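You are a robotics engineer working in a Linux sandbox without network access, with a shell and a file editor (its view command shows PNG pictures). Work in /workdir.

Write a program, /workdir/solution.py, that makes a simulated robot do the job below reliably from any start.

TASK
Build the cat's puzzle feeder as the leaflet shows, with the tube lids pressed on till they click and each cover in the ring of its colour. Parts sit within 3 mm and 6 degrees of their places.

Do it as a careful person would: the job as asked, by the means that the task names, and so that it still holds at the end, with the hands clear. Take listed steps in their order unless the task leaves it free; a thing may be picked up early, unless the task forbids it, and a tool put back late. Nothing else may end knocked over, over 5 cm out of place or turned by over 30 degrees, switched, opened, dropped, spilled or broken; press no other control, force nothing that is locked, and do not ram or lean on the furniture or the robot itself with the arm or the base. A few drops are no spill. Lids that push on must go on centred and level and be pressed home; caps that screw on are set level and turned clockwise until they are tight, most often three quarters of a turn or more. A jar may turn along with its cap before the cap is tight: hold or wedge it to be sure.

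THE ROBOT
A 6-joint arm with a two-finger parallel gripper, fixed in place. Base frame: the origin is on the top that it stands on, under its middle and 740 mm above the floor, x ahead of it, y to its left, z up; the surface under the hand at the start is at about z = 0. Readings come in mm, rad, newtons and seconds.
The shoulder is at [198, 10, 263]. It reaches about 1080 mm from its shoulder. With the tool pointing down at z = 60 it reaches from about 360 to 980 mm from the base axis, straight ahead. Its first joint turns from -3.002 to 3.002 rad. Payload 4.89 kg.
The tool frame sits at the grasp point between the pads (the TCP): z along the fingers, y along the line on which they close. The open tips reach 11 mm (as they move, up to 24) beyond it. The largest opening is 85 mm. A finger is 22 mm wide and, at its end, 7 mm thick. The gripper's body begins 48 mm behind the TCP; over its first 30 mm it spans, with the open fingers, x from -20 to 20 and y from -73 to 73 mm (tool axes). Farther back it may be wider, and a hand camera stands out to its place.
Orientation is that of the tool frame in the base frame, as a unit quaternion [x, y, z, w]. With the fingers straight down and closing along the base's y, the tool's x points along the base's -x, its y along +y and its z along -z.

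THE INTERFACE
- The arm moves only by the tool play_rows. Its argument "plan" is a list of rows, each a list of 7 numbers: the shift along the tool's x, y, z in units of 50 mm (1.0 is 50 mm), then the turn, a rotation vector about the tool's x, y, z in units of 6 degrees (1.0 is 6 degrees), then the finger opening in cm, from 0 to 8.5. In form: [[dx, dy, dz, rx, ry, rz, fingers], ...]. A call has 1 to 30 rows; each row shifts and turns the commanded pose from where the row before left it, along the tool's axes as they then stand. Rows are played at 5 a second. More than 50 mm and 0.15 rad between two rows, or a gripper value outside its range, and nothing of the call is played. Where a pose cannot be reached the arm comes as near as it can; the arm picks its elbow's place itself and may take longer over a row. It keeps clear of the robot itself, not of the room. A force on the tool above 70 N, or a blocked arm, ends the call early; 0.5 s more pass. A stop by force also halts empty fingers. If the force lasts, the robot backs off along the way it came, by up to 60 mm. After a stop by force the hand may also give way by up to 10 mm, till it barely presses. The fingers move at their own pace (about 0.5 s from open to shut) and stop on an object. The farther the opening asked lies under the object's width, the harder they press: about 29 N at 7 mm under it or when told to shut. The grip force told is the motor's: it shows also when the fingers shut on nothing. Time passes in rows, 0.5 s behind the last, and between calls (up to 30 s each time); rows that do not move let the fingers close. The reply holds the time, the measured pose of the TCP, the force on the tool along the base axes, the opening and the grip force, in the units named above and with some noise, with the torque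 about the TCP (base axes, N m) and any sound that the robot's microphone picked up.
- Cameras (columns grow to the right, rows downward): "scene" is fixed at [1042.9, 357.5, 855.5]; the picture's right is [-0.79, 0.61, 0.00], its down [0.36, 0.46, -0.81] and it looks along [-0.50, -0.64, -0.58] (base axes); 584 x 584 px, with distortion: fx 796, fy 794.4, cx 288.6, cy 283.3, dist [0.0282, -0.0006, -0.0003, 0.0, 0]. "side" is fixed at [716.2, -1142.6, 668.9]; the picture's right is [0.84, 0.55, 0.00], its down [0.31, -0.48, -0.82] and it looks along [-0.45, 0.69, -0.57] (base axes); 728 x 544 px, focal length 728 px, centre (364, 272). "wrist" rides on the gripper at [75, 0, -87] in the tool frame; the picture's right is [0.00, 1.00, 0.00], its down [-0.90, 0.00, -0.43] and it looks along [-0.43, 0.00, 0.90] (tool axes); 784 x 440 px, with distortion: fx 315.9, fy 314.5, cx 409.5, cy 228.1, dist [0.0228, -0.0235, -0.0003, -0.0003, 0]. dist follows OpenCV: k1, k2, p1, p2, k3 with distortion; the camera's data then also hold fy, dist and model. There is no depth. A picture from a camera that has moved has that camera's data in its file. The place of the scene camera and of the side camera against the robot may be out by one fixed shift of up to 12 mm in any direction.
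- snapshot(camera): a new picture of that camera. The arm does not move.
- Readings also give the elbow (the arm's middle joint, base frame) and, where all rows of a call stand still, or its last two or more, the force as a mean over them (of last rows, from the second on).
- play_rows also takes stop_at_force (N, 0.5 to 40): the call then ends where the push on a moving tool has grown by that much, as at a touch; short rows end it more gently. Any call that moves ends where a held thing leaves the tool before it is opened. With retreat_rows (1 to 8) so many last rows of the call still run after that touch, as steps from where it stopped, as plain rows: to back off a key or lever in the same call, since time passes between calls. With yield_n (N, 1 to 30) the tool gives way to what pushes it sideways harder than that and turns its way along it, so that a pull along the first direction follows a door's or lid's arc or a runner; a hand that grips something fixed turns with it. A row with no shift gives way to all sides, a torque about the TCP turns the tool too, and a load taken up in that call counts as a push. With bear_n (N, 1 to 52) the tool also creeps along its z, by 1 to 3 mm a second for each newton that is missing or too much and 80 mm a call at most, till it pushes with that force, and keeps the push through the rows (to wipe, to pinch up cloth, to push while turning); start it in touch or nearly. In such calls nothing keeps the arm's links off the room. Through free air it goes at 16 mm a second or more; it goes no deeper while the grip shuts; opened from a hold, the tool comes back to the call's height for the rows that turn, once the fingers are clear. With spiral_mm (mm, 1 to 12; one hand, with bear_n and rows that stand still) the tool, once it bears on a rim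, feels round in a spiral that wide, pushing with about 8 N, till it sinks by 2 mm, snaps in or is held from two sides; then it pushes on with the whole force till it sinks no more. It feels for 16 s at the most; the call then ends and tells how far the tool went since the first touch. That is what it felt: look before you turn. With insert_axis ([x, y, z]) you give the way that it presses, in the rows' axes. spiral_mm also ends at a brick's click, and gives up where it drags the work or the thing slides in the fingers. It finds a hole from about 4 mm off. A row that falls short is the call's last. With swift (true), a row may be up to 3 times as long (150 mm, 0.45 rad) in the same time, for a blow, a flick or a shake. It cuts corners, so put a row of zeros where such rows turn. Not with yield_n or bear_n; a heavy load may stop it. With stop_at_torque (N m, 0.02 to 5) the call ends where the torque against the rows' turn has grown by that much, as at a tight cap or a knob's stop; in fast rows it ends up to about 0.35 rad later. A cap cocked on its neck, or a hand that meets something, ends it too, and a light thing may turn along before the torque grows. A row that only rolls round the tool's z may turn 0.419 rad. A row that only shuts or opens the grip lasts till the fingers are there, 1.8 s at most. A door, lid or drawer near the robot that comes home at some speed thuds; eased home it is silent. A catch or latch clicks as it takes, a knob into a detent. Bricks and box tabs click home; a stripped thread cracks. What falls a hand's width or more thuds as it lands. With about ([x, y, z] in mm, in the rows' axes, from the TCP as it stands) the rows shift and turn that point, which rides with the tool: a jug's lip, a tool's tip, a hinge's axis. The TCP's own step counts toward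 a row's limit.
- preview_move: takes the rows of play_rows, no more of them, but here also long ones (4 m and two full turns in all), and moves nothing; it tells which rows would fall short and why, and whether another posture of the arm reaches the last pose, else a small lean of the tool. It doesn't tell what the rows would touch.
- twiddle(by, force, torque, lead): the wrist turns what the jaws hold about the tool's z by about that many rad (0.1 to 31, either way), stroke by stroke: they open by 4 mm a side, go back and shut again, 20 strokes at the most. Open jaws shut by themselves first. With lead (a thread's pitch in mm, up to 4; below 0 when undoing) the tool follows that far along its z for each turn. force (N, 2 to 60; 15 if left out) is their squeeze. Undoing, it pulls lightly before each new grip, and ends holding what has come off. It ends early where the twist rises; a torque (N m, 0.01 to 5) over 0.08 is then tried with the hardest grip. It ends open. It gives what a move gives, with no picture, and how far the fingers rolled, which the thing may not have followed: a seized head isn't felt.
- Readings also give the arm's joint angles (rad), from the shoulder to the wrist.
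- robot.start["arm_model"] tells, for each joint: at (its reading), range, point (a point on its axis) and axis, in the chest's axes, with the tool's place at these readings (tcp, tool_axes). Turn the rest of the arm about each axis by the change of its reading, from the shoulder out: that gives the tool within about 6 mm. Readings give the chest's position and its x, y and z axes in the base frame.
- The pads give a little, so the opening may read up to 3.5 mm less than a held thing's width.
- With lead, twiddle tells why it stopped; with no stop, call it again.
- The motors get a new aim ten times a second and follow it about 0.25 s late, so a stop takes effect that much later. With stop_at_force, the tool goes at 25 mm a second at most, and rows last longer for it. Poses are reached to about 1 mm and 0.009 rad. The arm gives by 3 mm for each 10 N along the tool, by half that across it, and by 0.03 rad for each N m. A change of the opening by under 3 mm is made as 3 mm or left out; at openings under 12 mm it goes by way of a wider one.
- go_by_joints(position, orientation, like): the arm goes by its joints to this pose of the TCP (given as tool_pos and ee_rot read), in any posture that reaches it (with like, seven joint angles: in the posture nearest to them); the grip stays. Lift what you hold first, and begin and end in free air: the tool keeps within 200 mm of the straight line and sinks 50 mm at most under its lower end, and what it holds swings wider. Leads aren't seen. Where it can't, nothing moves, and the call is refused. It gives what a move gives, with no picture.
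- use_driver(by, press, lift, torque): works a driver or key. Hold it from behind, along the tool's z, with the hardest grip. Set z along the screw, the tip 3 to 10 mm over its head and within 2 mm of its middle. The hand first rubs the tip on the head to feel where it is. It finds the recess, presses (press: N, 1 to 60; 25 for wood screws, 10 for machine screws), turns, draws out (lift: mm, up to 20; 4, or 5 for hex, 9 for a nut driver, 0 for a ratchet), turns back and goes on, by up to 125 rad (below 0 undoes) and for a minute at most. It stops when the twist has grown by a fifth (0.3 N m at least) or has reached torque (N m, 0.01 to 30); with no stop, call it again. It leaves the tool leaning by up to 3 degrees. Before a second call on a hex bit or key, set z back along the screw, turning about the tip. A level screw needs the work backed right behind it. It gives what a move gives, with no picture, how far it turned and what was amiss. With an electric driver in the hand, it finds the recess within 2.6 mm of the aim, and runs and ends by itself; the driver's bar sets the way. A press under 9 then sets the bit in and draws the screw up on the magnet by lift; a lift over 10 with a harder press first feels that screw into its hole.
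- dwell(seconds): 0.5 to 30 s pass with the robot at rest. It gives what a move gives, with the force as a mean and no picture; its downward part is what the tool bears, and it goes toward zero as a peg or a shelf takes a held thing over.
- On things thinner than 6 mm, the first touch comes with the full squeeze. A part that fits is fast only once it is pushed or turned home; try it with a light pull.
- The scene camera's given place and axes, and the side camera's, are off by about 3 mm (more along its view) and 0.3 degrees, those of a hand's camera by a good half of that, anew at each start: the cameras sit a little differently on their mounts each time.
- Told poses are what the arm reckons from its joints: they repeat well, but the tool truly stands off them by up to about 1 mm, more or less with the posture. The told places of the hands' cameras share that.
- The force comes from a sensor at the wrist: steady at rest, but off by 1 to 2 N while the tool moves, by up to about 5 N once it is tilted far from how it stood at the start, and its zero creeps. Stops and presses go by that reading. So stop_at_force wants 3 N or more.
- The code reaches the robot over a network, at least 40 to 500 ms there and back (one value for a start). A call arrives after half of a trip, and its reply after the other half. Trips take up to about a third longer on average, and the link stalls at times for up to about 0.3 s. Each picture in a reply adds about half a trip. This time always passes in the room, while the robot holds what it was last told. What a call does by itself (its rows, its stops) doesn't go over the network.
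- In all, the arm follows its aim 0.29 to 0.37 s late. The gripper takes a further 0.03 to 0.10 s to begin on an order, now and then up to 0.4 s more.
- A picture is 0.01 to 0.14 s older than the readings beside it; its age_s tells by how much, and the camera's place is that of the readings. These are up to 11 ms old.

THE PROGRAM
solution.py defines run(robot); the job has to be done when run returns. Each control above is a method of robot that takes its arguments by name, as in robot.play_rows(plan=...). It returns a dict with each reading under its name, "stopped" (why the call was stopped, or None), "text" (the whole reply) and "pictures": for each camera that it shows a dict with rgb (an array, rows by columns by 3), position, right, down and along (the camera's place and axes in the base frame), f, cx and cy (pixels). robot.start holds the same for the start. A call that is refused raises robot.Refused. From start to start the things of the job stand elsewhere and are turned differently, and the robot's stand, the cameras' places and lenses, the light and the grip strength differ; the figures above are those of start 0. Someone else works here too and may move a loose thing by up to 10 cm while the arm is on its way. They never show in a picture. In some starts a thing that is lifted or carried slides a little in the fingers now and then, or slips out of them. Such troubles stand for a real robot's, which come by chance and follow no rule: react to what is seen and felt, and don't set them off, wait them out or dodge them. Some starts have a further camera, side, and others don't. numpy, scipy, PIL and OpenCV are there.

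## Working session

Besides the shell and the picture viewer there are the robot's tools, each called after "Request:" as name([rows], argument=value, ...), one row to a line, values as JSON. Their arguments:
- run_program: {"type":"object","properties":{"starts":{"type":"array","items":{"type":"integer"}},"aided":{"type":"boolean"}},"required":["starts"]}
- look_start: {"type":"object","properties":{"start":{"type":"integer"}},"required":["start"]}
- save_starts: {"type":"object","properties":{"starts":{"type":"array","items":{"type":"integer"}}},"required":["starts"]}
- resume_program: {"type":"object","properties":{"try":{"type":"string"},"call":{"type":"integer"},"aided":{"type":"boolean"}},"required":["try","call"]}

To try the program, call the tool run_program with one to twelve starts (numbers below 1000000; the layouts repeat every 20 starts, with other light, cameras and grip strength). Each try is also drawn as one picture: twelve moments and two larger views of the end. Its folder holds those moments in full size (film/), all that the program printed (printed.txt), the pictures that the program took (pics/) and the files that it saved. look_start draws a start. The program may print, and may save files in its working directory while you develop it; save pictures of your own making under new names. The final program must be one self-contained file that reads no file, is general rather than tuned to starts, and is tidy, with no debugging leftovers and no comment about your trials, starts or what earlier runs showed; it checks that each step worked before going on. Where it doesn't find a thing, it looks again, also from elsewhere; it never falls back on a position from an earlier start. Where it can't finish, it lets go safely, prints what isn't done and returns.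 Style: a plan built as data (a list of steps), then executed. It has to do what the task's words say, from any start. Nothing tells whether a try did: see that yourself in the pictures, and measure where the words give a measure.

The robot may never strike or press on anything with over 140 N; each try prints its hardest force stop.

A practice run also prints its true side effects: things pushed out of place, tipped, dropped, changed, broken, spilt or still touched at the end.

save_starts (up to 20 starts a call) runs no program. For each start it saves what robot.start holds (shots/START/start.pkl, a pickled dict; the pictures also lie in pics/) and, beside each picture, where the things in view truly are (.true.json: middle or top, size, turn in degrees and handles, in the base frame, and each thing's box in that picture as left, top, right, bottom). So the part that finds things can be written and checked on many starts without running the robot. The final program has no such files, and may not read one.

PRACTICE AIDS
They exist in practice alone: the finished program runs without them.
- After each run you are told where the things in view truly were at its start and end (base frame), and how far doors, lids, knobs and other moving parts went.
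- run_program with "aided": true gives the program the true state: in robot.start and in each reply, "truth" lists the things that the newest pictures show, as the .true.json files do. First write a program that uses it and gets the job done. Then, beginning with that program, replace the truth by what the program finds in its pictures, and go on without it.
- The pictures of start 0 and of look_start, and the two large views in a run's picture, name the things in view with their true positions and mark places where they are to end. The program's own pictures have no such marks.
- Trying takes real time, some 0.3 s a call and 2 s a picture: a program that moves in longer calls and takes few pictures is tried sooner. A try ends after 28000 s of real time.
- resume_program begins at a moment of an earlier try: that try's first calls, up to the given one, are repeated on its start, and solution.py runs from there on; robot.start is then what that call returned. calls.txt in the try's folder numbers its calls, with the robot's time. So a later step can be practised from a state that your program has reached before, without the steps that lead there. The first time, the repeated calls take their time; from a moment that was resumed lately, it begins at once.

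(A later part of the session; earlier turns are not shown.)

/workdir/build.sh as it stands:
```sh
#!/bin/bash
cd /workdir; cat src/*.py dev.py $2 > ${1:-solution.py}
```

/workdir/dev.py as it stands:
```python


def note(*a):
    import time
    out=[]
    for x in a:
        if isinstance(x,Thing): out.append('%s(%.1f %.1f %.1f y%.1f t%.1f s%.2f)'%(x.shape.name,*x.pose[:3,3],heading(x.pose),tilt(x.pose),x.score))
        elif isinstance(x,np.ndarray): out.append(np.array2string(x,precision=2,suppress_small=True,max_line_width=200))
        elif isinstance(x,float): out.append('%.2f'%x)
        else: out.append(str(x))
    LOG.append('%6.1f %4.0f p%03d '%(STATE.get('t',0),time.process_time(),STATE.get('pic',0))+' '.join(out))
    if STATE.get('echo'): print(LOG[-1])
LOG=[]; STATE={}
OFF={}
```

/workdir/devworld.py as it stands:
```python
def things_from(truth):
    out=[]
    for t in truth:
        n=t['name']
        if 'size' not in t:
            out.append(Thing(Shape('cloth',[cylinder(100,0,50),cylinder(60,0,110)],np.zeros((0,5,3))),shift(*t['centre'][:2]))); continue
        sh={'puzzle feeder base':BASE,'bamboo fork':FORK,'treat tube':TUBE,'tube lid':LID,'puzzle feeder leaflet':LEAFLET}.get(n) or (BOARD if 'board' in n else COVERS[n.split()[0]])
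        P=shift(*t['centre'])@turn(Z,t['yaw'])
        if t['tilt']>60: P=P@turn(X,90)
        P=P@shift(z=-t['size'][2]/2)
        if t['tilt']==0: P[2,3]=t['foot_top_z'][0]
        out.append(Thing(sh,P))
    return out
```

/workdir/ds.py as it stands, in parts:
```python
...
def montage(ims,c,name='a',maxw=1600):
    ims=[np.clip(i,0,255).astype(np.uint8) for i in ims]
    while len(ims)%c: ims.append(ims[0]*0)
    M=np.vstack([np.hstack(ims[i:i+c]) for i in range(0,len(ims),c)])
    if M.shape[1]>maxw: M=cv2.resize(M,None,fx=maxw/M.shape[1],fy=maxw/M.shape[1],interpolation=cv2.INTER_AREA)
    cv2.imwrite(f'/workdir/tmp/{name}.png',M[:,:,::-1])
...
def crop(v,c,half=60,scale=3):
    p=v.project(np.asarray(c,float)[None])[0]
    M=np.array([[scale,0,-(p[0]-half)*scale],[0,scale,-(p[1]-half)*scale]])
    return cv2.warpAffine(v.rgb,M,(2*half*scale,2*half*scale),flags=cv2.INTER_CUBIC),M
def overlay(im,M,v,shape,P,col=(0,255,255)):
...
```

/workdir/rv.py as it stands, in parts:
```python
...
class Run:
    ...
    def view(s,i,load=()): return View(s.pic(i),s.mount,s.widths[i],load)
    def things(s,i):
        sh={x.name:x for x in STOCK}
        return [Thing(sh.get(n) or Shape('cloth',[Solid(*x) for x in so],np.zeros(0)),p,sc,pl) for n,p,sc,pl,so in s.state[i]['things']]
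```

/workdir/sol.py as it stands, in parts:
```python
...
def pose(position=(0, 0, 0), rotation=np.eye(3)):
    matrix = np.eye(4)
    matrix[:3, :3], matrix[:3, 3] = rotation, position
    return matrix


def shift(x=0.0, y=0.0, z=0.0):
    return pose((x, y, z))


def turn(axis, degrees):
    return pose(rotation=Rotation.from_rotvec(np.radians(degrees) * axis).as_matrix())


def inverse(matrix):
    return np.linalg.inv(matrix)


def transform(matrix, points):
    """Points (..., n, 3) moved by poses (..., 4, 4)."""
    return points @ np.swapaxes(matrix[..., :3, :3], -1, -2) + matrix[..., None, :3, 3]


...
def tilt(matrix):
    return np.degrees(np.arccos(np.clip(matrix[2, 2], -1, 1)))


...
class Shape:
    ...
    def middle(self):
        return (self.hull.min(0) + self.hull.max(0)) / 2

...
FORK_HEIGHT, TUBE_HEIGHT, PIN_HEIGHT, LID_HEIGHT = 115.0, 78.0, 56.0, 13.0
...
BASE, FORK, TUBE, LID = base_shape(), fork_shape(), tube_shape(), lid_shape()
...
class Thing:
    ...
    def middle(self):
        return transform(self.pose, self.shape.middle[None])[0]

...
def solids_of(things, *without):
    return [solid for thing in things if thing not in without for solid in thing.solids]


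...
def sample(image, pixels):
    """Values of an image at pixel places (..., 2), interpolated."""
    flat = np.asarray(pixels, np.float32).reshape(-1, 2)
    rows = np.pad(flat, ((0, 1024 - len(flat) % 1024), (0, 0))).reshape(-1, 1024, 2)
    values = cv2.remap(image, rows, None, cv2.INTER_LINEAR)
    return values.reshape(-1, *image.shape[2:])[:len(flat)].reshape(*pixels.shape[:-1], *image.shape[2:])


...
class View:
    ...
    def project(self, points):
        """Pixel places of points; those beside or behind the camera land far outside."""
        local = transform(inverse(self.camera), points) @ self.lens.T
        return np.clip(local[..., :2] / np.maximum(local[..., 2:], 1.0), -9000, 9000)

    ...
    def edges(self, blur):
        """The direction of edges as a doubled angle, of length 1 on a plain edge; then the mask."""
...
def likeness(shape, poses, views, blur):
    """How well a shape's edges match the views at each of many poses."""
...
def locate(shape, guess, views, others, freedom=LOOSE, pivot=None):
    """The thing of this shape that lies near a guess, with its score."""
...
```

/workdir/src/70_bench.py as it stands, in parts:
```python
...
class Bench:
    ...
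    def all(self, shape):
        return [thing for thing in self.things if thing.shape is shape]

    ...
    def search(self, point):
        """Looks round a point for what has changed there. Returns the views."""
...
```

```bash
cd /workdir; grep -n "TROUBLE\|INJECT\|STEP\|found [a-z]* [a-z]\|found [a-z]* cover [a-z]\|audit" runs/024_start109/log.txt | cut -c1-170 | sed -n 8,90p
```

```text
8:  38.6   35 p009 found fork fork(304.6 -765.6 6.2 y89.7 t0.3 s0.72) fork(517.6 -857.0 0.5 y44.8 t0.2 s0.70) fork(491.9 -595.5 0.5 y134.7 t0.0 s0.69) fork(304.5 -705.8 6
9:  38.6   42 p009 found tube tube(236.3 -165.8 0.7 y-11.0 t0.7 s0.53) tube(311.2 -145.8 6.5 y84.1 t0.9 s0.52) tube(544.5 -297.7 0.1 y-68.5 t0.6 s0.49)
12:  97.2   43 p015 STEP fork 1 1
28: 141.3   46 p022 STEP fork 2 1
42: 182.8   48 p029 STEP fork 3 1
51: 199.8   49 p032 TROUBLE the fork slipped out
56: 220.7   51 p036 found fork fork(304.9 -764.4 6.3 y89.4 t0.2 s0.75)
61: 220.7   51 p036 STEP fork 3 2
68: 242.4   53 p039 INJECT fork 3 55 -60 12
71: 247.0   53 p039 TROUBLE the fork slipped out
75: 267.9   55 p043 found base base(321.7 -454.3 0.4 y85.9 t0.0 s0.83)
76: 267.9   59 p043 found fork fork(406.7 -514.6 8.6 y-39.2 t89.6 s0.83)
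81: 267.9   59 p043 STEP fork 3 3
104: 352.5   63 p054 STEP fork 4 1
118: 397.5   65 p061 STEP tube 1 1
132: 441.1   69 p068 STEP tube 2 1
149: 492.7   74 p075 INJECT tube 2 -20 85 -8
153: 499.4   75 p076 TROUBLE the base has moved
157: 520.2   78 p080 found base base(322.3 -454.2 -0.2 y85.8 t0.0 s0.74)
160: 520.2   79 p080 STEP tube 2 2
170: 548.5   82 p085 STEP tube 3 1
176: 566.8   84 p088 INJECT tube 3 5 7 -3
179: 569.9   84 p088 TROUBLE the tube slipped out
184: 591.5   88 p092 found tube tube(495.2 -289.4 0.5 y68.3 t0.2 s0.56)
189: 591.5   89 p092 STEP tube 3 2
204: 636.7   93 p099 STEP lid 1 1
227: 702.6   97 p107 STEP lid 2 1
233: 722.0   98 p110 INJECT lid 2 10 62 0
249: 768.2  101 p117 STEP lid 3 1
257: 791.7  102 p120 TROUBLE the lid slipped out
258: 817.7  103 p124 found lid lid(501.4 -46.6 0.1 y-0.0 t0.0 s0.88)
259: 817.7  103 p124 STEP lid 3 2
277: 883.4  107 p134 TROUBLE lid 3 is not in its seat
280: 910.7  109 p138 found base base(322.7 -454.2 -0.1 y85.9 t0.0 s0.64)
281: 910.7  111 p138 found lid lid(293.8 -250.2 4.5 y-0.1 t0.0 s0.77)
292: 954.0  116 p144 TROUBLE lid 2 is not in its seat
295: 979.0  128 p148 found lid lid(360.1 -532.8 23.1 y-0.4 t10.0 s0.59)
300: 979.0  130 p148 STEP tube 3 3
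306:1010.2  131 p150 TROUBLE the fingers did not shut on the tube
311:1031.8  143 p154 audit tube 3 tube(287.2 -387.3 55.0 y160.8 t0.0 s0.33)
327:1083.9  175 p163 found tube tube(289.8 -391.4 22.9 y67.4 t3.2 s0.28)
328:1083.9  175 p163 STEP tube 3 4
330:1122.0  176 p165 TROUBLE the tube is not where it was seen
334:1148.9  185 p169 found tube tube(311.1 -459.9 37.3 y-6.2 t81.7 s0.34)
341:1148.9  187 p169 STEP tube 3 5
352:1200.6  199 p178 TROUBLE no tube within reach
353:1200.6  199 p178 STEP tube 3 8
363:1250.5  209 p187 TROUBLE no tube within reach
364:1250.5  209 p187 STEP lid 2 2
366:1267.0  210 p189 TROUBLE the lid is not where it was seen
371:1289.0  221 p193 found lid lid(366.4 -380.7 21.9 y-0.8 t15.5 s0.55)
378:1289.0  223 p193 STEP lid 2 3
383:1322.6  224 p195 TROUBLE the fingers did not shut on the lid
386:1344.0  233 p199 found lid lid(371.0 -379.3 23.8 y-0.0 t0.0 s0.55)
393:1344.0  235 p199 STEP lid 2 4
398:1377.1  236 p201 TROUBLE the fingers did not shut on the lid
```

```bash
cd /workdir; sed -n 227,312p runs/024_start109/log.txt | cut -c1-190 | grep -v " push "
```

```text
 702.6   97 p107 STEP lid 2 1
 713.3   98 p109 measure lid(409.3 -212.1 11.0 y0.0 t0.0 s0.80) lid(409.0 -212.4 11.3 y0.0 t0.0 s0.86) 2
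 713.3   98 p109 confirms 0.90 1.00
 713.3   98 p109 grip lid(409.0 -212.4 11.3 y0.0 t0.0 s0.86) lean 0.00 rel 0.00 hold [ 0.    0.   24.19]
 720.2   98 p109 closed 44.00 [-1.61  0.44  0.26]
 722.0   98 p110 in hand 0.77  [ 0.44  0.22 -1.  ] [-0.01 -0.81  0.28]
 722.0   98 p110 INJECT lid 2 10 62 0
 726.3   98 p111 in hand 0.61  [ 0.34  0.17 -0.9 ] [-0.01 -1.12  0.36]
 726.3   99 p111 measure tube(291.8 -389.6 53.8 y85.4 t0.0 s0.59) tube(286.6 -390.4 53.8 y85.5 t0.0 s0.49) 1
 729.9   99 p112 in hand 0.66  [ 0.46  0.24 -1.09] [-0.01 -1.02  0.17]
 729.9   99 p112 measure tube(286.6 -390.4 53.8 y85.5 t0.0 s0.49) tube(286.5 -390.3 53.8 y85.6 t0.0 s0.47) 1
 737.6   99 p112 hook 4 [-1.39  4.97] [-0.25 -0.81  1.65] [0.2 0.1 1.7] False
 746.6   99 p112 press [ 0.52 -0.51  1.79] False
 756.9  100 p114 measure base(331.5 -392.2 -0.2 y85.8 t0.0 s0.77) base(326.9 -386.4 -0.2 y85.9 t0.0 s0.26) 2
 756.9  100 p114 measure lid(286.9 -389.7 121.8 y41.0 t0.0 s0.86) lid(286.0 -390.0 121.6 y41.0 t0.0 s0.71) 2
 756.9  100 p114 in seat lid 2 [-1.13  5.55 -0.23] 0.00 0.00
 768.2  101 p117 measure base(331.5 -392.2 -0.2 y85.8 t0.0 s0.77) base(327.1 -386.7 -0.2 y85.9 t0.0 s0.31) 3
 768.2  101 p117 measure lid(286.9 -389.7 121.8 y41.0 t0.0 s0.71) lid(285.9 -390.3 121.9 y41.0 t0.0 s0.73) 3
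 768.2  101 p117 in seat lid 2 [-1.46  5.58  0.13] 0.00 0.00
 768.2  101 p117 STEP lid 3 1
 779.7  102 p119 measure lid(377.1 -9.6 20.3 y-0.8 t159.1 s0.68) lid(376.9 -14.3 8.6 y-0.4 t24.1 s0.87) 2
 779.7  102 p119 confirms 0.91 1.00
 779.7  102 p119 grip lid(376.9 -14.3 8.6 y-0.4 t24.1 s0.87) lean 24.13 rel 0.00 hold [ 0.    0.   24.19]
 786.9  102 p119 closed 43.10 [ 0.23 -0.37  0.19]
 788.7  102 p120 in hand 0.79  [ 0.15  0.23 -0.31] [-0.04  0.24  0.01]
 788.7  102 p120 stage at [ 560. -100.    0.] 0.00
 791.7  102 p120 STOPPED stopped in row 10: the held thing left the tool; the commanded pose is now the measured one [539.7 -82.2  87.1]
 791.7  102 p120 TROUBLE the lid slipped out
 817.7  103 p124 found lid lid(501.4 -46.6 0.1 y-0.0 t0.0 s0.88)
 817.7  103 p124 STEP lid 3 2
 828.5  104 p126 measure lid(501.4 -46.6 0.1 y-0.0 t0.0 s0.88) lid(501.5 -46.7 -0.7 y-0.0 t0.0 s0.84) 2
 828.5  104 p126 confirms 0.89 1.00
 828.5  104 p126 grip lid(501.5 -46.7 -0.7 y-0.0 t0.0 s0.84) lean 0.00 rel 0.00 hold [ 0.    0.   24.19]
 835.1  104 p126 closed 44.00 [-0.17  0.24 -0.24]
 837.0  104 p127 in hand 0.75  [ 0.63  0.23 -1.02] [-0.01 -0.69  0.01]
 843.1  105 p128 in hand 0.50  [ 0.57  0.24 -0.79] [-0.01 -0.87  0.02]
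 843.1  105 p128 measure tube(296.0 -328.6 53.8 y85.7 t0.0 s0.56) tube(302.0 -320.7 53.8 y85.8 t0.0 s0.38) 1
 846.7  105 p129 in hand 0.56  [ 0.65  0.17 -1.03] [-0.01 -0.78  0.09]
 846.7  105 p129 measure tube(302.0 -320.7 53.8 y85.8 t0.0 s0.38) tube(305.4 -313.2 53.8 y85.7 t0.0 s0.31) 1
 854.3  105 p129 hook 4 [14.83 -8.3 ] [-0.33 -0.26 -0.36] [0.4 0.2 0. ] False
 855.5  105 p129 HEARD thud
 863.7  105 p129 press [-0.29 -0.47 -4.41] False
 872.0  106 p131 measure base(331.5 -392.2 -0.2 y85.8 t0.0 s0.77) base(331.5 -387.1 -0.2 y86.0 t0.0 s0.19) 2
 872.0  106 p131 measure lid(304.4 -315.9 121.8 y85.7 t0.0 s0.84) lid(304.8 -324.8 119.7 y85.8 t0.0 s0.12) 2
 883.4  107 p134 measure base(331.5 -392.2 -0.2 y85.8 t0.0 s0.77) base(327.5 -386.5 -0.2 y85.9 t0.0 s0.29) 3
 883.4  107 p134 measure lid(304.4 -315.9 121.8 y85.7 t0.0 s0.84) lid(322.6 -329.7 135.3 y85.2 t180.0 s0.16) 3
 883.4  107 p134 TROUBLE lid 3 is not in its seat
 910.7  108 p138 measure board(349.1 -149.8 0.1 y84.8 t0.0 s0.85) board(349.1 -149.5 0.1 y84.7 t0.0 s0.77) 3
 910.7  108 p138 measure base(331.5 -392.2 -0.2 y85.8 t0.0 s0.77) base(327.5 -386.6 -0.2 y85.8 t0.0 s0.30) 4
 910.7  109 p138 found base base(322.7 -454.2 -0.1 y85.9 t0.0 s0.64)
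 910.7  111 p138 found lid lid(293.8 -250.2 4.5 y-0.1 t0.0 s0.77)
 910.7  112 p138 measure tube(296.6 -375.2 53.9 y85.7 t0.0 s0.31) tube(288.2 -389.2 55.4 y107.7 t0.0 s0.36) 3
 910.7  112 p138 in seat tube 3 [ 0.29 -0.96  1.44] 0.01 21.80
 933.8  113 p141 measure base(322.7 -454.2 -0.1 y85.9 t0.0 s0.64) base(322.3 -454.2 -0.0 y85.9 t0.0 s0.83) 3
 933.8  114 p141 measure tube(296.3 -375.3 53.9 y85.7 t0.0 s0.36) tube(288.8 -389.0 57.1 y22.7 t0.0 s0.33) 3
 933.8  114 p141 in seat tube 3 [ 0.66 -1.86  3.19] 0.01 -63.18
 933.8  114 p141 measure lid(278.2 -513.5 122.0 y55.4 t0.0 s0.70) lid(278.3 -514.3 121.7 y55.4 t0.0 s0.76) 2
 933.8  114 p141 in seat lid 1 [-1.17 -0.49 -0.28] 0.00 0.00
 933.8  114 p141 measure lid(276.7 -452.4 122.0 y41.0 t0.0 s0.73) lid(284.0 -450.7 133.8 y41.0 t180.0 s0.13) 4
 954.0  115 p144 measure base(322.3 -454.2 -0.0 y85.9 t0.0 s0.83) base(321.8 -454.2 -0.0 y85.9 t0.0 s0.84) 3
 954.0  116 p144 measure lid(276.2 -452.3 122.0 y41.0 t0.0 s0.73) lid(281.4 -453.1 133.5 y40.9 t180.0 s0.15) 3
 954.0  116 p144 TROUBLE lid 2 is not in its seat
 979.0  117 p148 measure tube(288.8 -389.0 57.1 y22.7 t0.0 s0.33) tube(285.7 -388.0 57.7 y65.5 t0.0 s0.36) 3
 979.0  117 p148 measure base(321.8 -454.2 -0.0 y85.9 t0.0 s0.84) base(321.9 -454.2 -0.0 y85.9 t0.0 s0.84) 4
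 979.0  128 p148 found lid lid(360.1 -532.8 23.1 y-0.4 t10.0 s0.59)
 979.0  129 p148 measure tube(276.9 -452.3 54.0 y85.7 t0.0 s0.47) tube(282.0 -451.0 54.0 y84.6 t0.0 s0.65) 4
 979.0  129 p148 in seat tube 2 [ 0.35 -0.07  0.03] 0.01 -1.32
 979.0  130 p148 measure lid(277.9 -514.4 122.0 y55.4 t0.0 s0.76) lid(277.5 -513.9 122.1 y55.4 t0.0 s0.75) 3
 979.0  130 p148 in seat lid 1 [-0.72 -0.07  0.11] 0.00 0.00
 979.0  130 p148 STEP tube 3 3
 979.0  130 p148 in seat tube 3 [1.41 0.74 3.74] 0.00 -20.42
1000.0  131 p150 measure tube(285.7 -388.0 57.7 y65.5 t0.0 s0.36) tube(287.4 -390.7 59.2 y-7.9 t3.4 s0.33) 2
1000.0  131 p150 confirms 0.34 0.93
1000.0  131 p150 grip tube(287.4 -390.7 59.2 y-7.9 t3.4 s0.33) lean 3.37 rel 0.00 hold [ 0.    0.   83.38]
1007.0  131 p150 closed 42.50 [-1.05 -0.68  0.54]
1010.2  131 p150 TROUBLE the fingers did not shut on the tube
1031.8  132 p154 measure base(321.9 -454.2 -0.0 y85.9 t0.0 s0.84) base(322.3 -454.1 -0.0 y85.9 t0.0 s0.78) 4
1031.8  132 p154 measure lid(293.8 -250.2 4.5 y-0.1 t0.0 s0.77) lid(293.2 -250.1 1.5 y-0.1 t0.0 s0.68) 4
1031.8  132 p154 measure lid(360.1 -532.8 23.1 y-0.4 t10.0 s0.59) lid(360.9 -531.6 24.2 y-1.5 t16.6 s0.57) 2
1031.8  140 p154 found tube
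1031.8  143 p154 audit tube 3 tube(287.2 -387.3 55.0 y160.8 t0.0 s0.33)
1031.8  144 p154 measure fork(288.8 -358.7 5.9 y86.1 t0.0 s0.76) fork(289.2 -358.7 6.1 y85.7 t0.0 s0.58) 4
```

```bash
cd /workdir; grep -n "TROUBLE\|INJECT\|STEP\|found [a-z]* [a-z]\|found [a-z]* cover [a-z]\|audit" runs/024_start108/log.txt | cut -c1-150 | sed -n 10,90p
```

```text
12: 100.8   43 p015 STEP fork 1 1
29: 147.8   46 p022 STEP fork 2 1
45: 200.3   48 p029 TROUBLE the fork slipped out
49: 223.0   53 p033 found fork fork(512.9 -650.7 7.8 y-29.5 t89.7 s0.83)
52: 223.0   53 p033 STEP fork 2 2
64: 275.7   58 p041 found fork fork(542.3 -501.9 7.5 y-128.1 t89.7 s0.84)
70: 298.2   59 p043 TROUBLE the fingers did not shut on the fork
73: 323.5   63 p047 found fork fork(599.1 -534.8 8.0 y176.3 t90.0 s0.83)
76: 323.5   63 p047 STEP fork 2 3
101: 405.7   67 p058 STEP fork 3 1
112: 453.5   72 p066 found fork fork(546.5 -502.7 8.1 y-82.4 t89.7 s0.84)
120: 486.2   74 p069 TROUBLE the fork slipped out
124: 506.3   77 p073 found fork fork(522.0 -580.2 0.2 y30.0 t0.0 s0.78)
127: 506.3   77 p073 STEP fork 3 2
133: 527.8   78 p076 INJECT fork 3 55 -60 12
137: 534.7   79 p077 TROUBLE the base has moved
141: 560.8   82 p081 found base base(340.9 -513.4 0.0 y90.7 t0.0 s0.82)
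146: 560.8   82 p081 STEP fork 3 3
156: 589.5   84 p086 STEP fork 4 1
170: 647.8   87 p093 STEP tube 1 1
185: 693.1   92 p100 STEP tube 2 1
192: 712.7   94 p103 INJECT tube 2 -20 85 -8
196: 720.2   95 p104 TROUBLE the base has moved
200: 737.9   97 p108 found base base(341.5 -513.1 -0.1 y90.7 t0.0 s0.74)
203: 737.9   98 p108 STEP tube 2 2
213: 763.8  101 p113 STEP tube 3 1
219: 783.3  103 p116 INJECT tube 3 5 7 -3
222: 795.0  103 p117 TROUBLE tube 3 does not go in
231: 833.2  106 p122 STEP tube 1 2
249: 891.8  112 p131 STEP tube 3 2
258: 913.4  114 p134 TROUBLE the tube slipped out
262: 930.3  121 p138 found tube tube(540.0 -525.7 18.9 y127.6 t90.3 s0.57)
269: 930.3  123 p138 STEP tube 3 3
279: 971.1  127 p144 TROUBLE no grip on the tube
283: 999.3  135 p148 found tube tube(404.8 -541.6 48.9 y78.2 t102.4 s0.34)
284: 999.3  135 p148 STEP tube 3 4
286:1021.8  137 p150 TROUBLE the tube is not where it was seen
290:1047.3  146 p154 found tube tube(540.4 -525.4 18.0 y127.7 t89.4 s0.52)
300:1077.0  149 p157 STEP tube 3 5
330:1185.5  158 p172 STEP lid 1 1
355:1266.5  162 p181 STEP lid 2 1
369:1315.0  164 p188 INJECT lid 2 10 62 0
373:1322.9  165 p189 TROUBLE the tube has moved
375:1342.0  166 p193 found base base(341.4 -513.0 -0.3 y90.6 t0.0 s0.70)
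380:1342.0  168 p193 STEP lid 2 2
394:1379.6  169 p198 STEP lid 3 1
409:1436.7  172 p205 STEP green cover 1
423:1479.2  175 p211 STEP red cover 1
429:1497.7  176 p214 INJECT red cover 14 -9 3
433:1504.4  177 p215 TROUBLE the base has moved
439:1548.3  179 p222 TROUBLE lid 1 is not in its seat
441:1573.6  182 p226 found lid lid(384.5 -516.2 24.3 y0.8 t13.6 s0.65)
448:1573.6  183 p226 STEP lid 1 2
455:1599.4  189 p230 TROUBLE no grip on the lid
470:1652.6  195 p237 STEP tube 1 3
476:1675.0  196 p239 TROUBLE the fingers did not shut on the tube
```

```bash
cd /workdir; f=runs/024_start108/log.txt; (sed -n 219,236p $f; echo; sed -n 269,300p $f; echo; sed -n 429,476p $f) | cut -c1-170 | grep -v " push "
```

```text
 783.3  103 p116 INJECT tube 3 5 7 -3
 789.1  103 p117 in hand 0.61  [ 0.37  0.48 -0.62] [0.01 0.34 0.25]
 789.1  103 p117 measure base(346.3 -506.1 -0.1 y87.6 t0.0 s0.79) base(341.9 -510.3 -0.1 y86.9 t0.0 s0.48) 1
 795.0  103 p117 TROUBLE tube 3 does not go in
 818.5  104 p121 measure lid(495.1 -425.5 0.6 y-0.0 t0.0 s0.85) lid(495.3 -425.5 0.3 y-0.0 t0.0 s0.86) 3
 818.5  104 p121 measure lid(481.3 -318.4 6.7 y1.1 t18.0 s0.82) lid(481.5 -318.2 6.5 y1.0 t17.5 s0.80) 3
 818.5  105 p121 measure base(341.9 -510.3 -0.1 y86.9 t0.0 s0.48) base(341.6 -510.0 -0.1 y86.5 t0.0 s0.62) 3
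 818.5  106 p121 measure tube(297.5 -570.1 53.9 y-94.7 t0.0 s0.66) tube(301.6 -576.0 53.5 y-92.0 t0.0 s0.64) 4
 818.5  106 p121 in seat tube 1 [-6.34 -4.12 -0.42] 0.01 1.52
 833.2  106 p122 measure base(341.6 -510.0 -0.1 y86.5 t0.0 s0.62) base(340.7 -509.7 -0.1 y86.5 t0.0 s0.44) 1
 833.2  106 p122 measure tube(296.5 -569.7 53.9 y-94.8 t0.0 s0.64) tube(299.5 -575.6 53.9 y-95.1 t0.0 s0.38) 1
 833.2  106 p122 in seat tube 1 [-6.29 -2.96 -0.  ] 0.00 -1.51
 833.2  106 p122 STEP tube 1 2
 833.2  107 p123 in hand 0.45 SLID [ 0.27  0.43 -0.43] [ 0.11  0.19 -0.42]
 833.2  107 p123 stage at [ 540. -560.    0.] 0.00
 838.4  107 p124 in hand 0.59 SLID [ 0.48  0.59 -0.7 ] [-0.07  0.18 -0.74]
 845.4  107 p124 set down 0.38
 856.0  109 p126 measure tube(299.5 -575.6 53.9 y-95.1 t0.0 s0.38) tube(301.1 -575.9 53.8 y-89.9 t0.0 s0.53) 2

 930.3  123 p138 STEP tube 3 3
 951.3  124 p140 measure tube(540.0 -525.7 18.9 y127.6 t90.3 s0.57) tube(602.6 -477.8 19.3 y127.8 t91.5 s0.56) 2
 951.3  124 p140 confirms 0.54 1.00
 951.3  125 p140 measure lid(494.5 -426.2 0.6 y-0.0 t0.0 s0.85) lid(494.5 -426.7 -0.3 y-0.0 t0.0 s0.80) 2
 960.7  126 p142 measure tube(602.6 -477.8 19.3 y127.8 t91.5 s0.56) tube(540.1 -526.6 17.1 y-55.1 t85.1 s0.45) 2
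 960.7  126 p142 confirms 0.50 1.00
 960.7  126 p142 measure lid(494.5 -426.7 -0.3 y-0.0 t0.0 s0.80) lid(494.7 -426.8 0.2 y-0.0 t0.0 s0.76) 2
 971.1  127 p144 measure tube(540.1 -526.6 17.1 y-55.1 t85.1 s0.45) tube(603.6 -478.1 19.4 y-52.5 t91.9 s0.53) 2
 971.1  127 p144 confirms 0.53 1.00
 971.1  127 p144 measure lid(494.7 -426.8 0.2 y-0.0 t0.0 s0.76) lid(494.9 -426.8 0.5 y-0.0 t0.0 s0.83) 2
 971.1  127 p144 TROUBLE no grip on the tube
 999.3  128 p148 measure lid(494.9 -426.8 0.5 y-0.0 t0.0 s0.83) lid(494.6 -426.5 0.2 y-0.0 t0.0 s0.87) 4
 999.3  128 p148 measure lid(481.5 -318.2 6.5 y1.0 t17.5 s0.80) lid(481.0 -319.3 6.3 y0.8 t17.0 s0.82) 2
 999.3  130 p148 measure tube(603.6 -478.1 19.4 y-52.5 t91.9 s0.53) tube(545.9 -528.7 31.7 y130.3 t91.6 s0.23) 4
 999.3  135 p148 found tube tube(404.8 -541.6 48.9 y78.2 t102.4 s0.34)
 999.3  135 p148 STEP tube 3 4
1021.8  137 p150 measure tube(404.8 -541.6 48.9 y78.2 t102.4 s0.34) tube(390.6 -630.6 38.4 y154.0 t77.2 s0.16) 2
1021.8  137 p150 TROUBLE the tube is not where it was seen
1047.3  137 p154 measure red cover(387.2 -700.9 6.2 y-0.2 t0.0 s0.86) red cover(387.2 -700.5 6.5 y-0.2 t0.0 s0.86) 4
1047.3  138 p154 measure lid(494.6 -426.5 0.2 y-0.0 t0.0 s0.87) lid(494.3 -425.8 0.1 y-0.0 t0.0 s0.80) 3
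1047.3  138 p154 measure base(341.0 -513.8 -0.1 y90.6 t0.0 s0.87) base(340.8 -513.4 -0.0 y90.6 t0.0 s0.86) 4
1047.3  146 p154 found tube tube(540.4 -525.4 18.0 y127.7 t89.4 s0.52)
1047.3  146 p154 measure fork(299.4 -420.9 5.9 y91.1 t0.0 s0.76) fork(299.6 -420.8 5.9 y90.8 t0.0 s0.67) 2
1047.3  146 p154 in seat fork 4 [ 0.07  0.22 -0.06] 0.01 0.14
1047.3  147 p154 measure tube(300.7 -576.4 53.9 y-89.1 t0.0 s0.55) tube(301.2 -576.7 53.7 y-88.9 t0.0 s0.59) 3
1047.3  147 p154 in seat tube 1 [-0.82  0.34 -0.2 ] 0.00 0.50
1047.3  148 p154 measure tube(300.4 -514.3 53.9 y89.1 t0.0 s0.58) tube(300.7 -514.5 54.2 y84.7 t0.0 s0.57) 3
1047.3  148 p154 in seat tube 2 [-0.63  0.16  0.24] 0.01 -5.97
1077.0  148 p157 measure base(340.8 -513.4 -0.0 y90.6 t0.0 s0.86) base(341.1 -513.0 -0.0 y90.7 t0.0 s0.81) 3
1077.0  149 p157 measure tube(300.7 -514.0 53.9 y89.2 t0.0 s0.57) tube(301.0 -514.2 53.9 y91.3 t0.0 s0.60) 3
1077.0  149 p157 in seat tube 2 [-0.7   0.06 -0.08] 0.01 0.56
1077.0  149 p157 STEP tube 3 5

1497.7  176 p214 INJECT red cover 14 -9 3
1502.3  177 p215 in hand 0.57  [ 0.32  0.38 -0.68] [-0.33 -0.02  0.21]
1502.3  177 p215 measure base(355.6 -522.3 -0.3 y93.7 t0.0 s0.81) base(349.6 -516.1 -0.3 y93.7 t0.0 s0.29) 1
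1502.3  177 p215 confirms 0.28 0.72
1504.4  177 p215 TROUBLE the base has moved
1528.2  178 p219 measure base(355.6 -522.3 -0.3 y93.7 t0.0 s0.81) base(348.2 -516.0 -0.3 y94.0 t0.0 s0.39) 4
1528.2  178 p219 measure lid(312.9 -581.1 121.7 y48.3 t0.0 s0.75) lid(301.7 -575.4 122.0 y49.3 t0.0 s0.70) 2
1528.2  178 p219 in seat lid 1 [ 5.9  10.58  0.26] 0.00 0.00
1548.3  179 p222 measure base(348.2 -516.0 -0.3 y94.0 t0.0 s0.39) base(341.1 -513.4 -0.3 y91.5 t0.0 s0.72) 3
1548.3  179 p222 measure lid(303.0 -576.9 121.7 y45.8 t0.0 s0.70) lid(300.7 -575.9 137.0 y45.3 t164.7 s0.24) 3
1548.3  179 p222 TROUBLE lid 1 is not in its seat
1573.6  180 p226 measure base(341.1 -513.4 -0.3 y91.5 t0.0 s0.72) base(340.7 -513.1 -0.3 y90.7 t0.0 s0.79) 3
1573.6  182 p226 found lid lid(384.5 -516.2 24.3 y0.8 t13.6 s0.65)
1573.6  182 p226 measure lid(300.9 -513.5 121.7 y135.5 t0.0 s0.75) lid(301.1 -513.5 122.2 y135.5 t0.0 s0.72) 3
1573.6  182 p226 in seat lid 2 [-0.03 -0.43  0.5 ] 0.00 0.00
1573.6  183 p226 measure lid(300.0 -451.3 121.7 y15.9 t0.0 s0.75) lid(300.4 -450.7 122.0 y15.9 t0.0 s0.79) 4
1573.6  183 p226 in seat lid 3 [ 0.84 -0.51  0.37] 0.00 0.00
1573.6  183 p226 measure green cover(381.5 -434.9 16.7 y-118.9 t0.0 s0.80) green cover(381.6 -435.2 18.1 y-118.9 t0.0 s0.57) 2
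1573.6  183 p226 in seat green cover [-0.59  0.16  1.43] 0.00 0.00
1573.6  183 p226 STEP lid 1 2
1573.6  183 p227 in hand 0.63  [ 0.16  0.41 -0.38] [-0.39  0.28  0.22]
1573.6  183 p227 stage at [ 540. -580.    0.] 0.00
1580.7  183 p228 in hand 0.51  [ 0.15  0.4  -0.3 ] [-0.44  0.55  0.22]
1587.4  183 p228 set down -0.05
1599.4  184 p230 measure lid(384.5 -516.2 24.3 y0.8 t13.6 s0.65) lid(384.4 -514.3 18.0 y1.7 t14.0 s0.53) 2
1599.4  184 p230 confirms 0.66 0.82
1599.4  189 p230 TROUBLE no grip on the lid
1631.2  190 p234 measure red cover(540.0 -580.0 0.0 y15.7 t0.0 s0.86) red cover(540.2 -578.9 0.1 y15.7 t0.0 s0.81) 4
1631.2  190 p234 measure base(340.7 -513.1 -0.3 y90.7 t0.0 s0.79) base(341.2 -513.4 -0.3 y90.6 t0.0 s0.85) 4
1631.2  191 p234 measure lid(384.4 -514.3 18.0 y1.7 t14.0 s0.53) lid(383.7 -513.4 14.8 y1.7 t14.3 s0.53) 4
1631.2  192 p234 measure tube(301.0 -576.2 53.7 y-90.2 t0.0 s0.48) tube(303.7 -576.5 51.2 y-82.4 t2.1 s0.37) 3
1631.2  192 p234 in seat tube 1 [-0.71 -0.48 -2.57] 2.10 7.03
1652.6  192 p237 measure base(341.2 -513.4 -0.3 y90.6 t0.0 s0.85) base(340.8 -513.0 -0.3 y90.7 t0.0 s0.79) 3
1652.6  193 p237 measure tube(300.7 -575.8 53.7 y-90.1 t0.0 s0.37) tube(298.3 -576.8 55.0 y-87.5 t0.0 s0.35) 3
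1652.6  193 p237 in seat tube 1 [-1.35  3.25  1.24] 0.00 1.87
1652.6  194 p237 measure lid(301.2 -513.5 121.7 y135.5 t0.0 s0.72) lid(301.4 -514.0 122.0 y135.5 t0.0 s0.75) 4
1652.6  194 p237 in seat lid 2 [-0.54 -0.6   0.28] 0.00 0.00
1652.6  194 p237 measure lid(300.6 -450.6 121.7 y15.9 t0.0 s0.79) lid(300.5 -451.4 122.2 y15.9 t0.0 s0.78) 3
1652.6  194 p237 in seat lid 3 [ 0.01 -0.43  0.56] 0.00 0.00
1652.6  195 p237 measure green cover(381.7 -435.1 16.7 y-119.0 t0.0 s0.57) green cover(381.8 -435.1 16.8 y-118.9 t0.0 s0.68) 4
1652.6  195 p237 in seat green cover [-0.59  0.11  0.09] 0.00 0.00
1652.6  195 p237 STEP tube 1 3
1652.6  195 p237 in seat tube 1 [-1.35  3.25  1.24] 0.00 1.87
1663.9  196 p239 measure tube(298.3 -576.8 55.0 y-87.5 t0.0 s0.35) tube(303.6 -574.3 62.5 y-103.9 t0.0 s0.32) 2
1663.9  196 p239 confirms 0.15 0.83
1663.9  196 p239 grip tube(303.6 -574.3 62.5 y-103.9 t0.0 s0.32) lean 0.01 rel 0.00 hold [ 0.    0.   78.38]
1671.8  196 p239 closed 43.90 [-0.95 -0.03 -0.43]
1675.0  196 p239 TROUBLE the fingers did not shut on the tube
```

```bash
cd /workdir; export OMP_NUM_THREADS=1; ./build.sh sol.py; sed -n 1,60p ds.py | grep -n "def " ; grep -n -A12 "^def crop\|^def overlay\|^def montage" ds.py | head -60
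```

```text
2:def dataset(s):
6:def montage(ims,c,name='a',maxw=1600):
15:def views_of(D,mount=None):
24:def crop(v,c,half=60,scale=3):
28:def overlay(im,M,v,shape,P,col=(0,255,255)):
38:def calibrated(s):
44:def middle(t):
6:def montage(ims,c,name='a',maxw=1600):
7-    ims=[np.clip(i,0,255).astype(np.uint8) for i in ims]
8-    while len(ims)%c: ims.append(ims[0]*0)
9-    M=np.vstack([np.hstack(ims[i:i+c]) for i in range(0,len(ims),c)])
10-    if M.shape[1]>maxw: M=cv2.resize(M,None,fx=maxw/M.shape[1],fy=maxw/M.shape[1],interpolation=cv2.INTER_AREA)
11-    cv2.imwrite(f'/workdir/tmp/{name}.png',M[:,:,::-1])
12-import sol
13-from sol import *
14-exec(open('/workdir/devworld.py').read())
15-def views_of(D,mount=None):
16-    st=D['start']
17-    if mount is None:
18-        tool=pose(st['tool_pos'],Rotation.from_quat(st['ee_rot']).as_matrix())
--
24:def crop(v,c,half=60,scale=3):
25-    p=v.project(np.asarray(c,float)[None])[0]
26-    M=np.array([[scale,0,-(p[0]-half)*scale],[0,scale,-(p[1]-half)*scale]])
27-    return cv2.warpAffine(v.rgb,M,(2*half*scale,2*half*scale),flags=cv2.INTER_CUBIC),M
28:def overlay(im,M,v,shape,P,col=(0,255,255)):
29-    eye=transform(inverse(P),v.camera[None,:3,3])
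30-    pts,al,seen=shape.outline(eye)
31-    px=v.project(transform(P,pts[0][seen[0]]))
32-    px=px@M[:,:2].T+M[:,2]
33-    im=np.clip(im,0,255).astype(np.uint8).copy()
34-    for x,y in px:
35-        if 0<=x<im.shape[1] and 0<=y<im.shape[0]: cv2.circle(im,(int(x*16),int(y*16)),14,col,-1,cv2.LINE_AA,4)
36-    return im
37-np.set_printoptions(precision=2,suppress=True,linewidth=170)
38-def calibrated(s):
39-    D=dataset(s); V,m=views_of(D); T=things_from(D['truth'])
40-    b=[t for t in T if t.shape is BASE][0]
```

```bash
cd /workdir; export OMP_NUM_THREADS=1; cat > t45.py <<'E'
from rv import *
r=Run(24,108); ims=[]
c=np.array([571,-502,19.])
for p in (135,136,137,138,139,140,141,142,143,144):
    v=r.view(p); im,M=crop(v,c,70,2); ims.append(im)
for p in (220,221,222):
    v=r.view(p); im,M=crop(v,[301.7,-575.4,128],70,2); ims.append(overlay(im,M,v,LID,shift(303,-576.9,121.7)))
montage(ims,5,'a',1400)
print([t for t in r.state[140]['truth'] if 'tube' in t['name'] and t.get('tilt',0)>30])
E
python3 t45.py
```

```text
[{'name': 'treat tube', 'centre': [571.0, -502.0, 19.0], 'size': [59.0, 38.0, 78.0], 'yaw': 128.0, 'tilt': 90, 'foot_top_z': [-13.0, 51.0]}]
```

View /workdir/tmp/a.png

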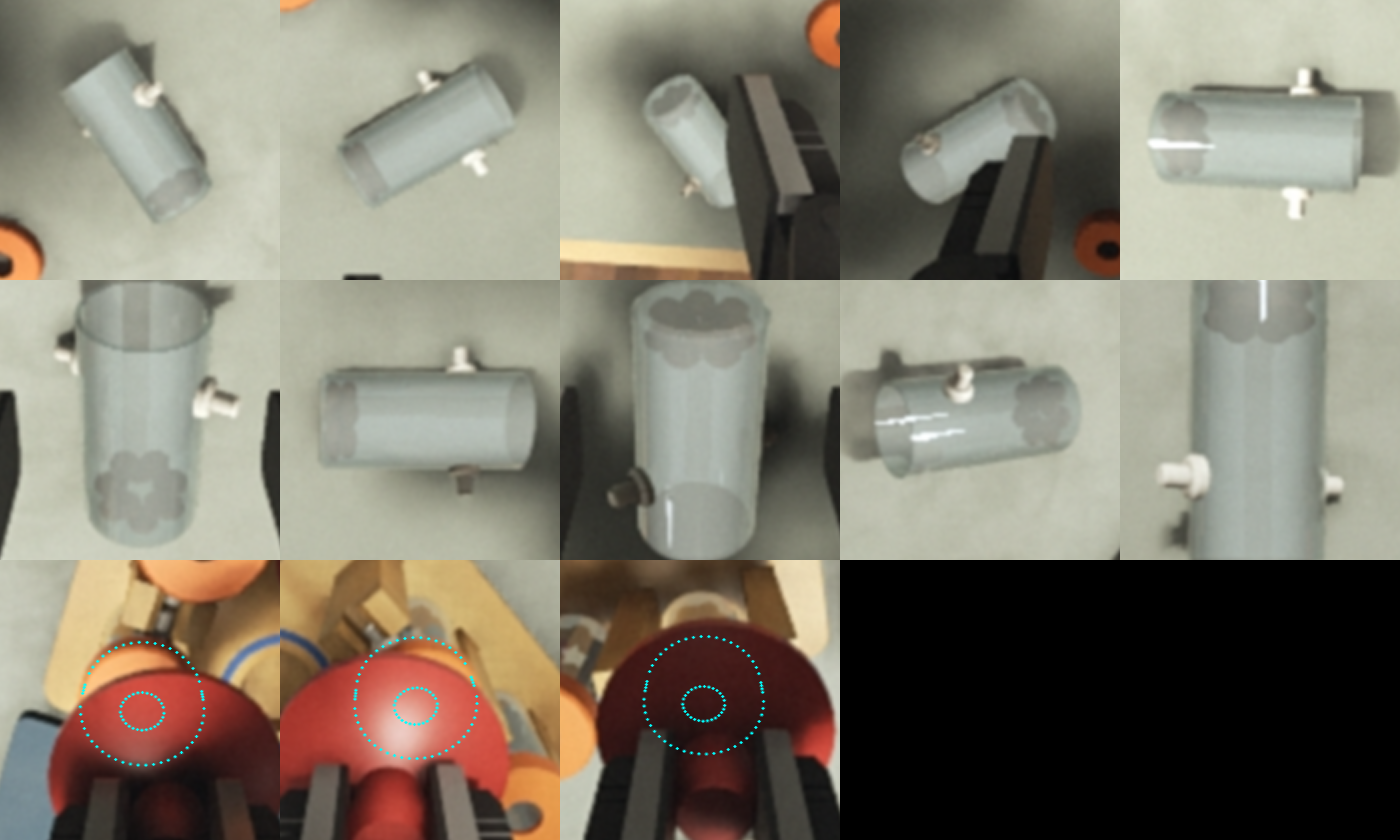

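```bash
cd /workdir; export OMP_NUM_THREADS=1; grep -l "measure tube([^)]* t[89][0-9]\.\|measure tube([^)]* t10[0-9]\." runs/*/log.txt; grep -h "found tube tube([^)]* t[89][0-9]\." runs/*/log.txt | cut -c1-100 | head -20
cat > t46.py <<'E'
from rv import *
def pins(poses,views):
    lines = [(side * x, y, PIN_HEIGHT) for y in (0, -8, 8) for side in (-1, 1) for x in (20.5, 23, 25.5, 28)]
    merit=np.zeros(len(poses))
    for view in views:
        pixels = view.project(transform(poses, np.array(lines))).reshape(len(poses), 3, -1, 2)
        on, left, right = np.moveaxis(sample(view.rgb, pixels).min(-1), 1, 0)
        lighter = np.clip((on - np.maximum(left, right)) / (on + 30), -0.05, 0.25)
        merit += np.mean(lighter * np.all(sample(view.clear, pixels) > 0.99, 1), 1) / len(views)
    return merit
r=Run(24,108); T=r.things(139); th=[t for t in T if t.shape is TUBE and tilt(t.pose)>60][0]; oth=solids_of(T,th)
m=shift(*TUBE.middle)
for ps in ((135,136,137,138),(139,140),(141,142),(143,144),(145,146,147,148),(151,152,153,154),(156,157)):
    V=[r.view(p) for p in ps]; out=[]
    for g in (th.pose, th.pose@m@turn(X,180)@inverse(m)):
        f=locate(TUBE,g,V,oth); out.append('%s s%.2f pin%.3f spin%3.0f'%(f.middle.round(1),f.score,pins(f.pose[None],V)[0],np.degrees(np.arcsin(f.pose[2,0]))))
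    print(ps,*out)
E
python3 t46.py
```

```text
runs/010_start0/log.txt
runs/010_start2/log.txt
runs/014_start3/log.txt
runs/018_start0/log.txt
runs/018_start3/log.txt
runs/019_start17/log.txt
runs/021_start17/log.txt
runs/024_start108/log.txt
runs/024_start109/log.txt
 795.6  128 p112 found tube tube(327.5 -662.5 33.2 y-90.2 t96.1 s0.33)
1105.7  181 p168 found tube tube(556.9 -544.7 18.3 y1.4 t90.8 s0.56)
1157.3  216 p177 found tube tube(402.1 -459.1 39.7 y-52.7 t82.9 s0.24) tube(359.1 -673.4 24.6 y89.9 
1228.4  251 p186 found tube tube(371.7 69.6 22.5 y170.5 t92.8 s0.46)
 968.6  120 p136 found tube tube(45.3 -324.8 19.8 y57.8 t99.6 s0.27)
 493.2   83 p072 found tube tube(341.8 -832.6 14.8 y178.5 t87.8 s0.33)
1002.2  267 p139 found tube tube(43.0 -392.5 18.4 y-94.8 t89.6 s0.36)
1110.9  300 p153 found tube tube(330.4 -943.5 23.8 y-95.9 t95.9 s0.24)
1285.3  366 p176 found tube tube(359.4 -774.6 18.0 y91.2 t92.7 s0.22)
1363.5  399 p185 found tube tube(329.2 -940.7 28.7 y-84.4 t96.6 s0.27)
1437.6  431 p194 found tube tube(330.3 -943.0 23.3 y-96.2 t96.5 s0.26)
1511.6  463 p203 found tube tube(54.3 -394.8 15.7 y-94.5 t87.6 s0.43)
 701.8  204 p103 found tube tube(359.8 -671.8 17.2 y90.9 t94.0 s0.24)
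 336.2   83 p050 found tube tube(188.9 -277.5 18.8 y42.2 t90.7 s0.43)
 383.6   85 p057 found tube tube(396.1 -312.9 30.8 y-105.2 t90.5 s0.57)
 383.3  111 p066 found tube tube(370.7 17.2 13.6 y173.2 t90.3 s0.46)
 930.3  121 p138 found tube tube(540.0 -525.7 18.9 y127.6 t90.3 s0.57)
1047.3  146 p154 found tube tube(540.4 -525.4 18.0 y127.7 t89.4 s0.52)
1148.9  185 p169 found tube tube(311.1 -459.9 37.3 y-6.2 t81.7 s0.34)
(135, 136, 137, 138) [ 571.  -501.9   18.7] s0.57 pin-0.005 spin-34 [ 572.3 -501.1   18.6] s0.54 pin-0.027 spin  2
(139, 140) [ 571.1 -502.7   18.5] s0.55 pin-0.024 spin-34 [ 572.  -502.    18.3] s0.22 pin0.014 spin-69
(141, 142) [ 571.1 -502.7   18.7] s0.61 pin0.005 spin-33 [ 572.  -501.9   18.9] s0.21 pin0.019 spin-73
(143, 144) [ 571.3 -502.7   18.1] s0.53 pin-0.000 spin-35 [ 572.5 -501.6   18.2] s0.53 pin-0.021 spin  7
(145, 146, 147, 148) [ 571.3 -502.3   18.7] s0.48 pin0.022 spin-31 [ 572.4 -501.5   18.8] s0.48 pin-0.022 spin -2
(151, 152, 153, 154) [ 571.1 -501.3   18.3] s0.52 pin0.045 spin-34 [ 571.8 -500.7   18.7] s0.49 pin-0.021 spin-15
(156, 157) [ 573.1 -500.    17.4] s0.44 pin0.096 spin-34 [ 572.5 -500.    18.5] s0.45 pin0.005 spin-14
```

```bash
cd /workdir; export OMP_NUM_THREADS=1; cat > t46.py <<'E'
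from rv import *
def pins(poses,views):
    lines = [(side * x, y, PIN_HEIGHT+z) for y,z in ((0,0), (-8,0), (8,0),(0,-9),(0,9)) for side in (-1, 1) for x in (20.5, 23, 25.5, 28)]
    merit=np.zeros(len(poses))
    for view in views:
        pixels = view.project(transform(poses, np.array(lines))).reshape(len(poses), 5, -1, 2)
        on, a,b,c,d = np.moveaxis(sample(view.rgb, pixels).min(-1), 1, 0)
        lighter = np.clip((on - np.minimum(np.maximum(a,b),np.maximum(c,d))) / (on + 30), -0.05, 0.25)
        merit += np.mean(lighter * np.all(sample(view.clear, pixels) > 0.99, 1), 1) / len(views)
    return merit
far=np.linalg.norm(TUBE.edges[:,0]-[0,0,56],axis=1)
PINS=replace(TUBE,edges=TUBE.edges[(np.abs(TUBE.edges[:,0,2]-56)<7)],barrels=TUBE.barrels[1:])
m=shift(*TUBE.middle)
def test(r,at,sets):
    T=r.things(at); th=[t for t in T if t.shape is TUBE and tilt(t.pose)>60][0]; oth=solids_of(T,th)
    for ps in sets:
        V=[r.view(p) for p in ps]; out=[]
        for g in (th.pose, th.pose@m@turn(X,180)@inverse(m)):
            f=locate(TUBE,g,V,oth); out.append('| s%.2f pin%6.3f pe%5.2f spin%3.0f'%(f.score,pins(f.pose[None],V)[0],likeness(PINS,f.pose[None],V,0.6)[0],np.degrees(np.arcsin(f.pose[2,0]))))
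        print(ps,*out)
test(Run(24,108),139,((135,136,137,138),(139,140),(141,142),(143,144),(145,146,147,148),(151,152,153,154),(156,157)))
for n,s in ((19,17),(21,17),(18,3),(18,0)):
    try: r=Run(n,s)
    except Exception as e: print(n,s,e); continue
    for l in open(r.d+'/log.txt'):
        if re.search(r'(measure|found tube) tube\([^)]* t([89]\d|10\d)\.',l) and re.search(r's0\.[4-9]\d\)( \d)?$',l.strip()):
            p=int(l.split()[2][1:]); k=int(l.split()[-1]) if 'measure' in l else 4
            print(n,s,end=' ')
            try: test(r,p+1,[range(p-k+1,p+1)])
            except Exception as e: print('x')
E
python3 t46.py
```

```text
(135, 136, 137, 138) | s0.57 pin 0.104 pe 0.25 spin-34 | s0.54 pin-0.014 pe 0.21 spin  2
(139, 140) | s0.55 pin 0.104 pe 0.31 spin-34 | s0.22 pin 0.015 pe 0.03 spin-69
(141, 142) | s0.61 pin 0.058 pe 0.34 spin-33 | s0.21 pin 0.021 pe 0.00 spin-73
(143, 144) | s0.53 pin 0.132 pe 0.22 spin-35 | s0.53 pin-0.016 pe 0.10 spin  7
(145, 146, 147, 148) | s0.48 pin 0.160 pe 0.27 spin-31 | s0.48 pin-0.017 pe 0.13 spin -2
(151, 152, 153, 154) | s0.52 pin 0.096 pe 0.31 spin-34 | s0.49 pin-0.005 pe 0.18 spin-15
(156, 157) | s0.44 pin 0.109 pe 0.32 spin-34 | s0.45 pin 0.014 pe 0.21 spin-14
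19 17 range(84, 87) | s-0.45 pin 0.000 pe 0.00 spin-65 | s-0.37 pin 0.000 pe 0.00 spin 65
21 17 range(49, 51) | s0.56 pin 0.148 pe 0.47 spin 12 | s0.45 pin-0.023 pe 0.03 spin  3
21 17 range(51, 53) | s0.56 pin 0.118 pe 0.34 spin 11 | s0.51 pin-0.009 pe 0.08 spin 11
18 3 range(54, 58) | s0.57 pin-0.010 pe 0.15 spin-15 | s0.59 pin 0.178 pe 0.35 spin-12
18 3 range(65, 67) | s0.63 pin 0.223 pe 0.40 spin-12 | s0.57 pin-0.011 pe 0.16 spin 13
18 3 range(67, 69) | s0.43 pin 0.159 pe 0.26 spin-12 | s0.40 pin 0.042 pe 0.16 spin 17
18 3 range(69, 71) | s0.61 pin 0.217 pe 0.35 spin-12 | s0.51 pin 0.003 pe 0.02 spin-79
18 0 range(47, 51) | s0.43 pin-0.017 pe 0.12 spin-25 | s0.43 pin 0.159 pe 0.22 spin 37
18 0 range(51, 53) | s0.45 pin 0.117 pe 0.29 spin 35 | s0.44 pin-0.018 pe 0.12 spin-14
18 0 range(58, 60) | s0.22 pin 0.070 pe 0.03 spin 87 | s0.48 pin-0.019 pe 0.19 spin  1
```

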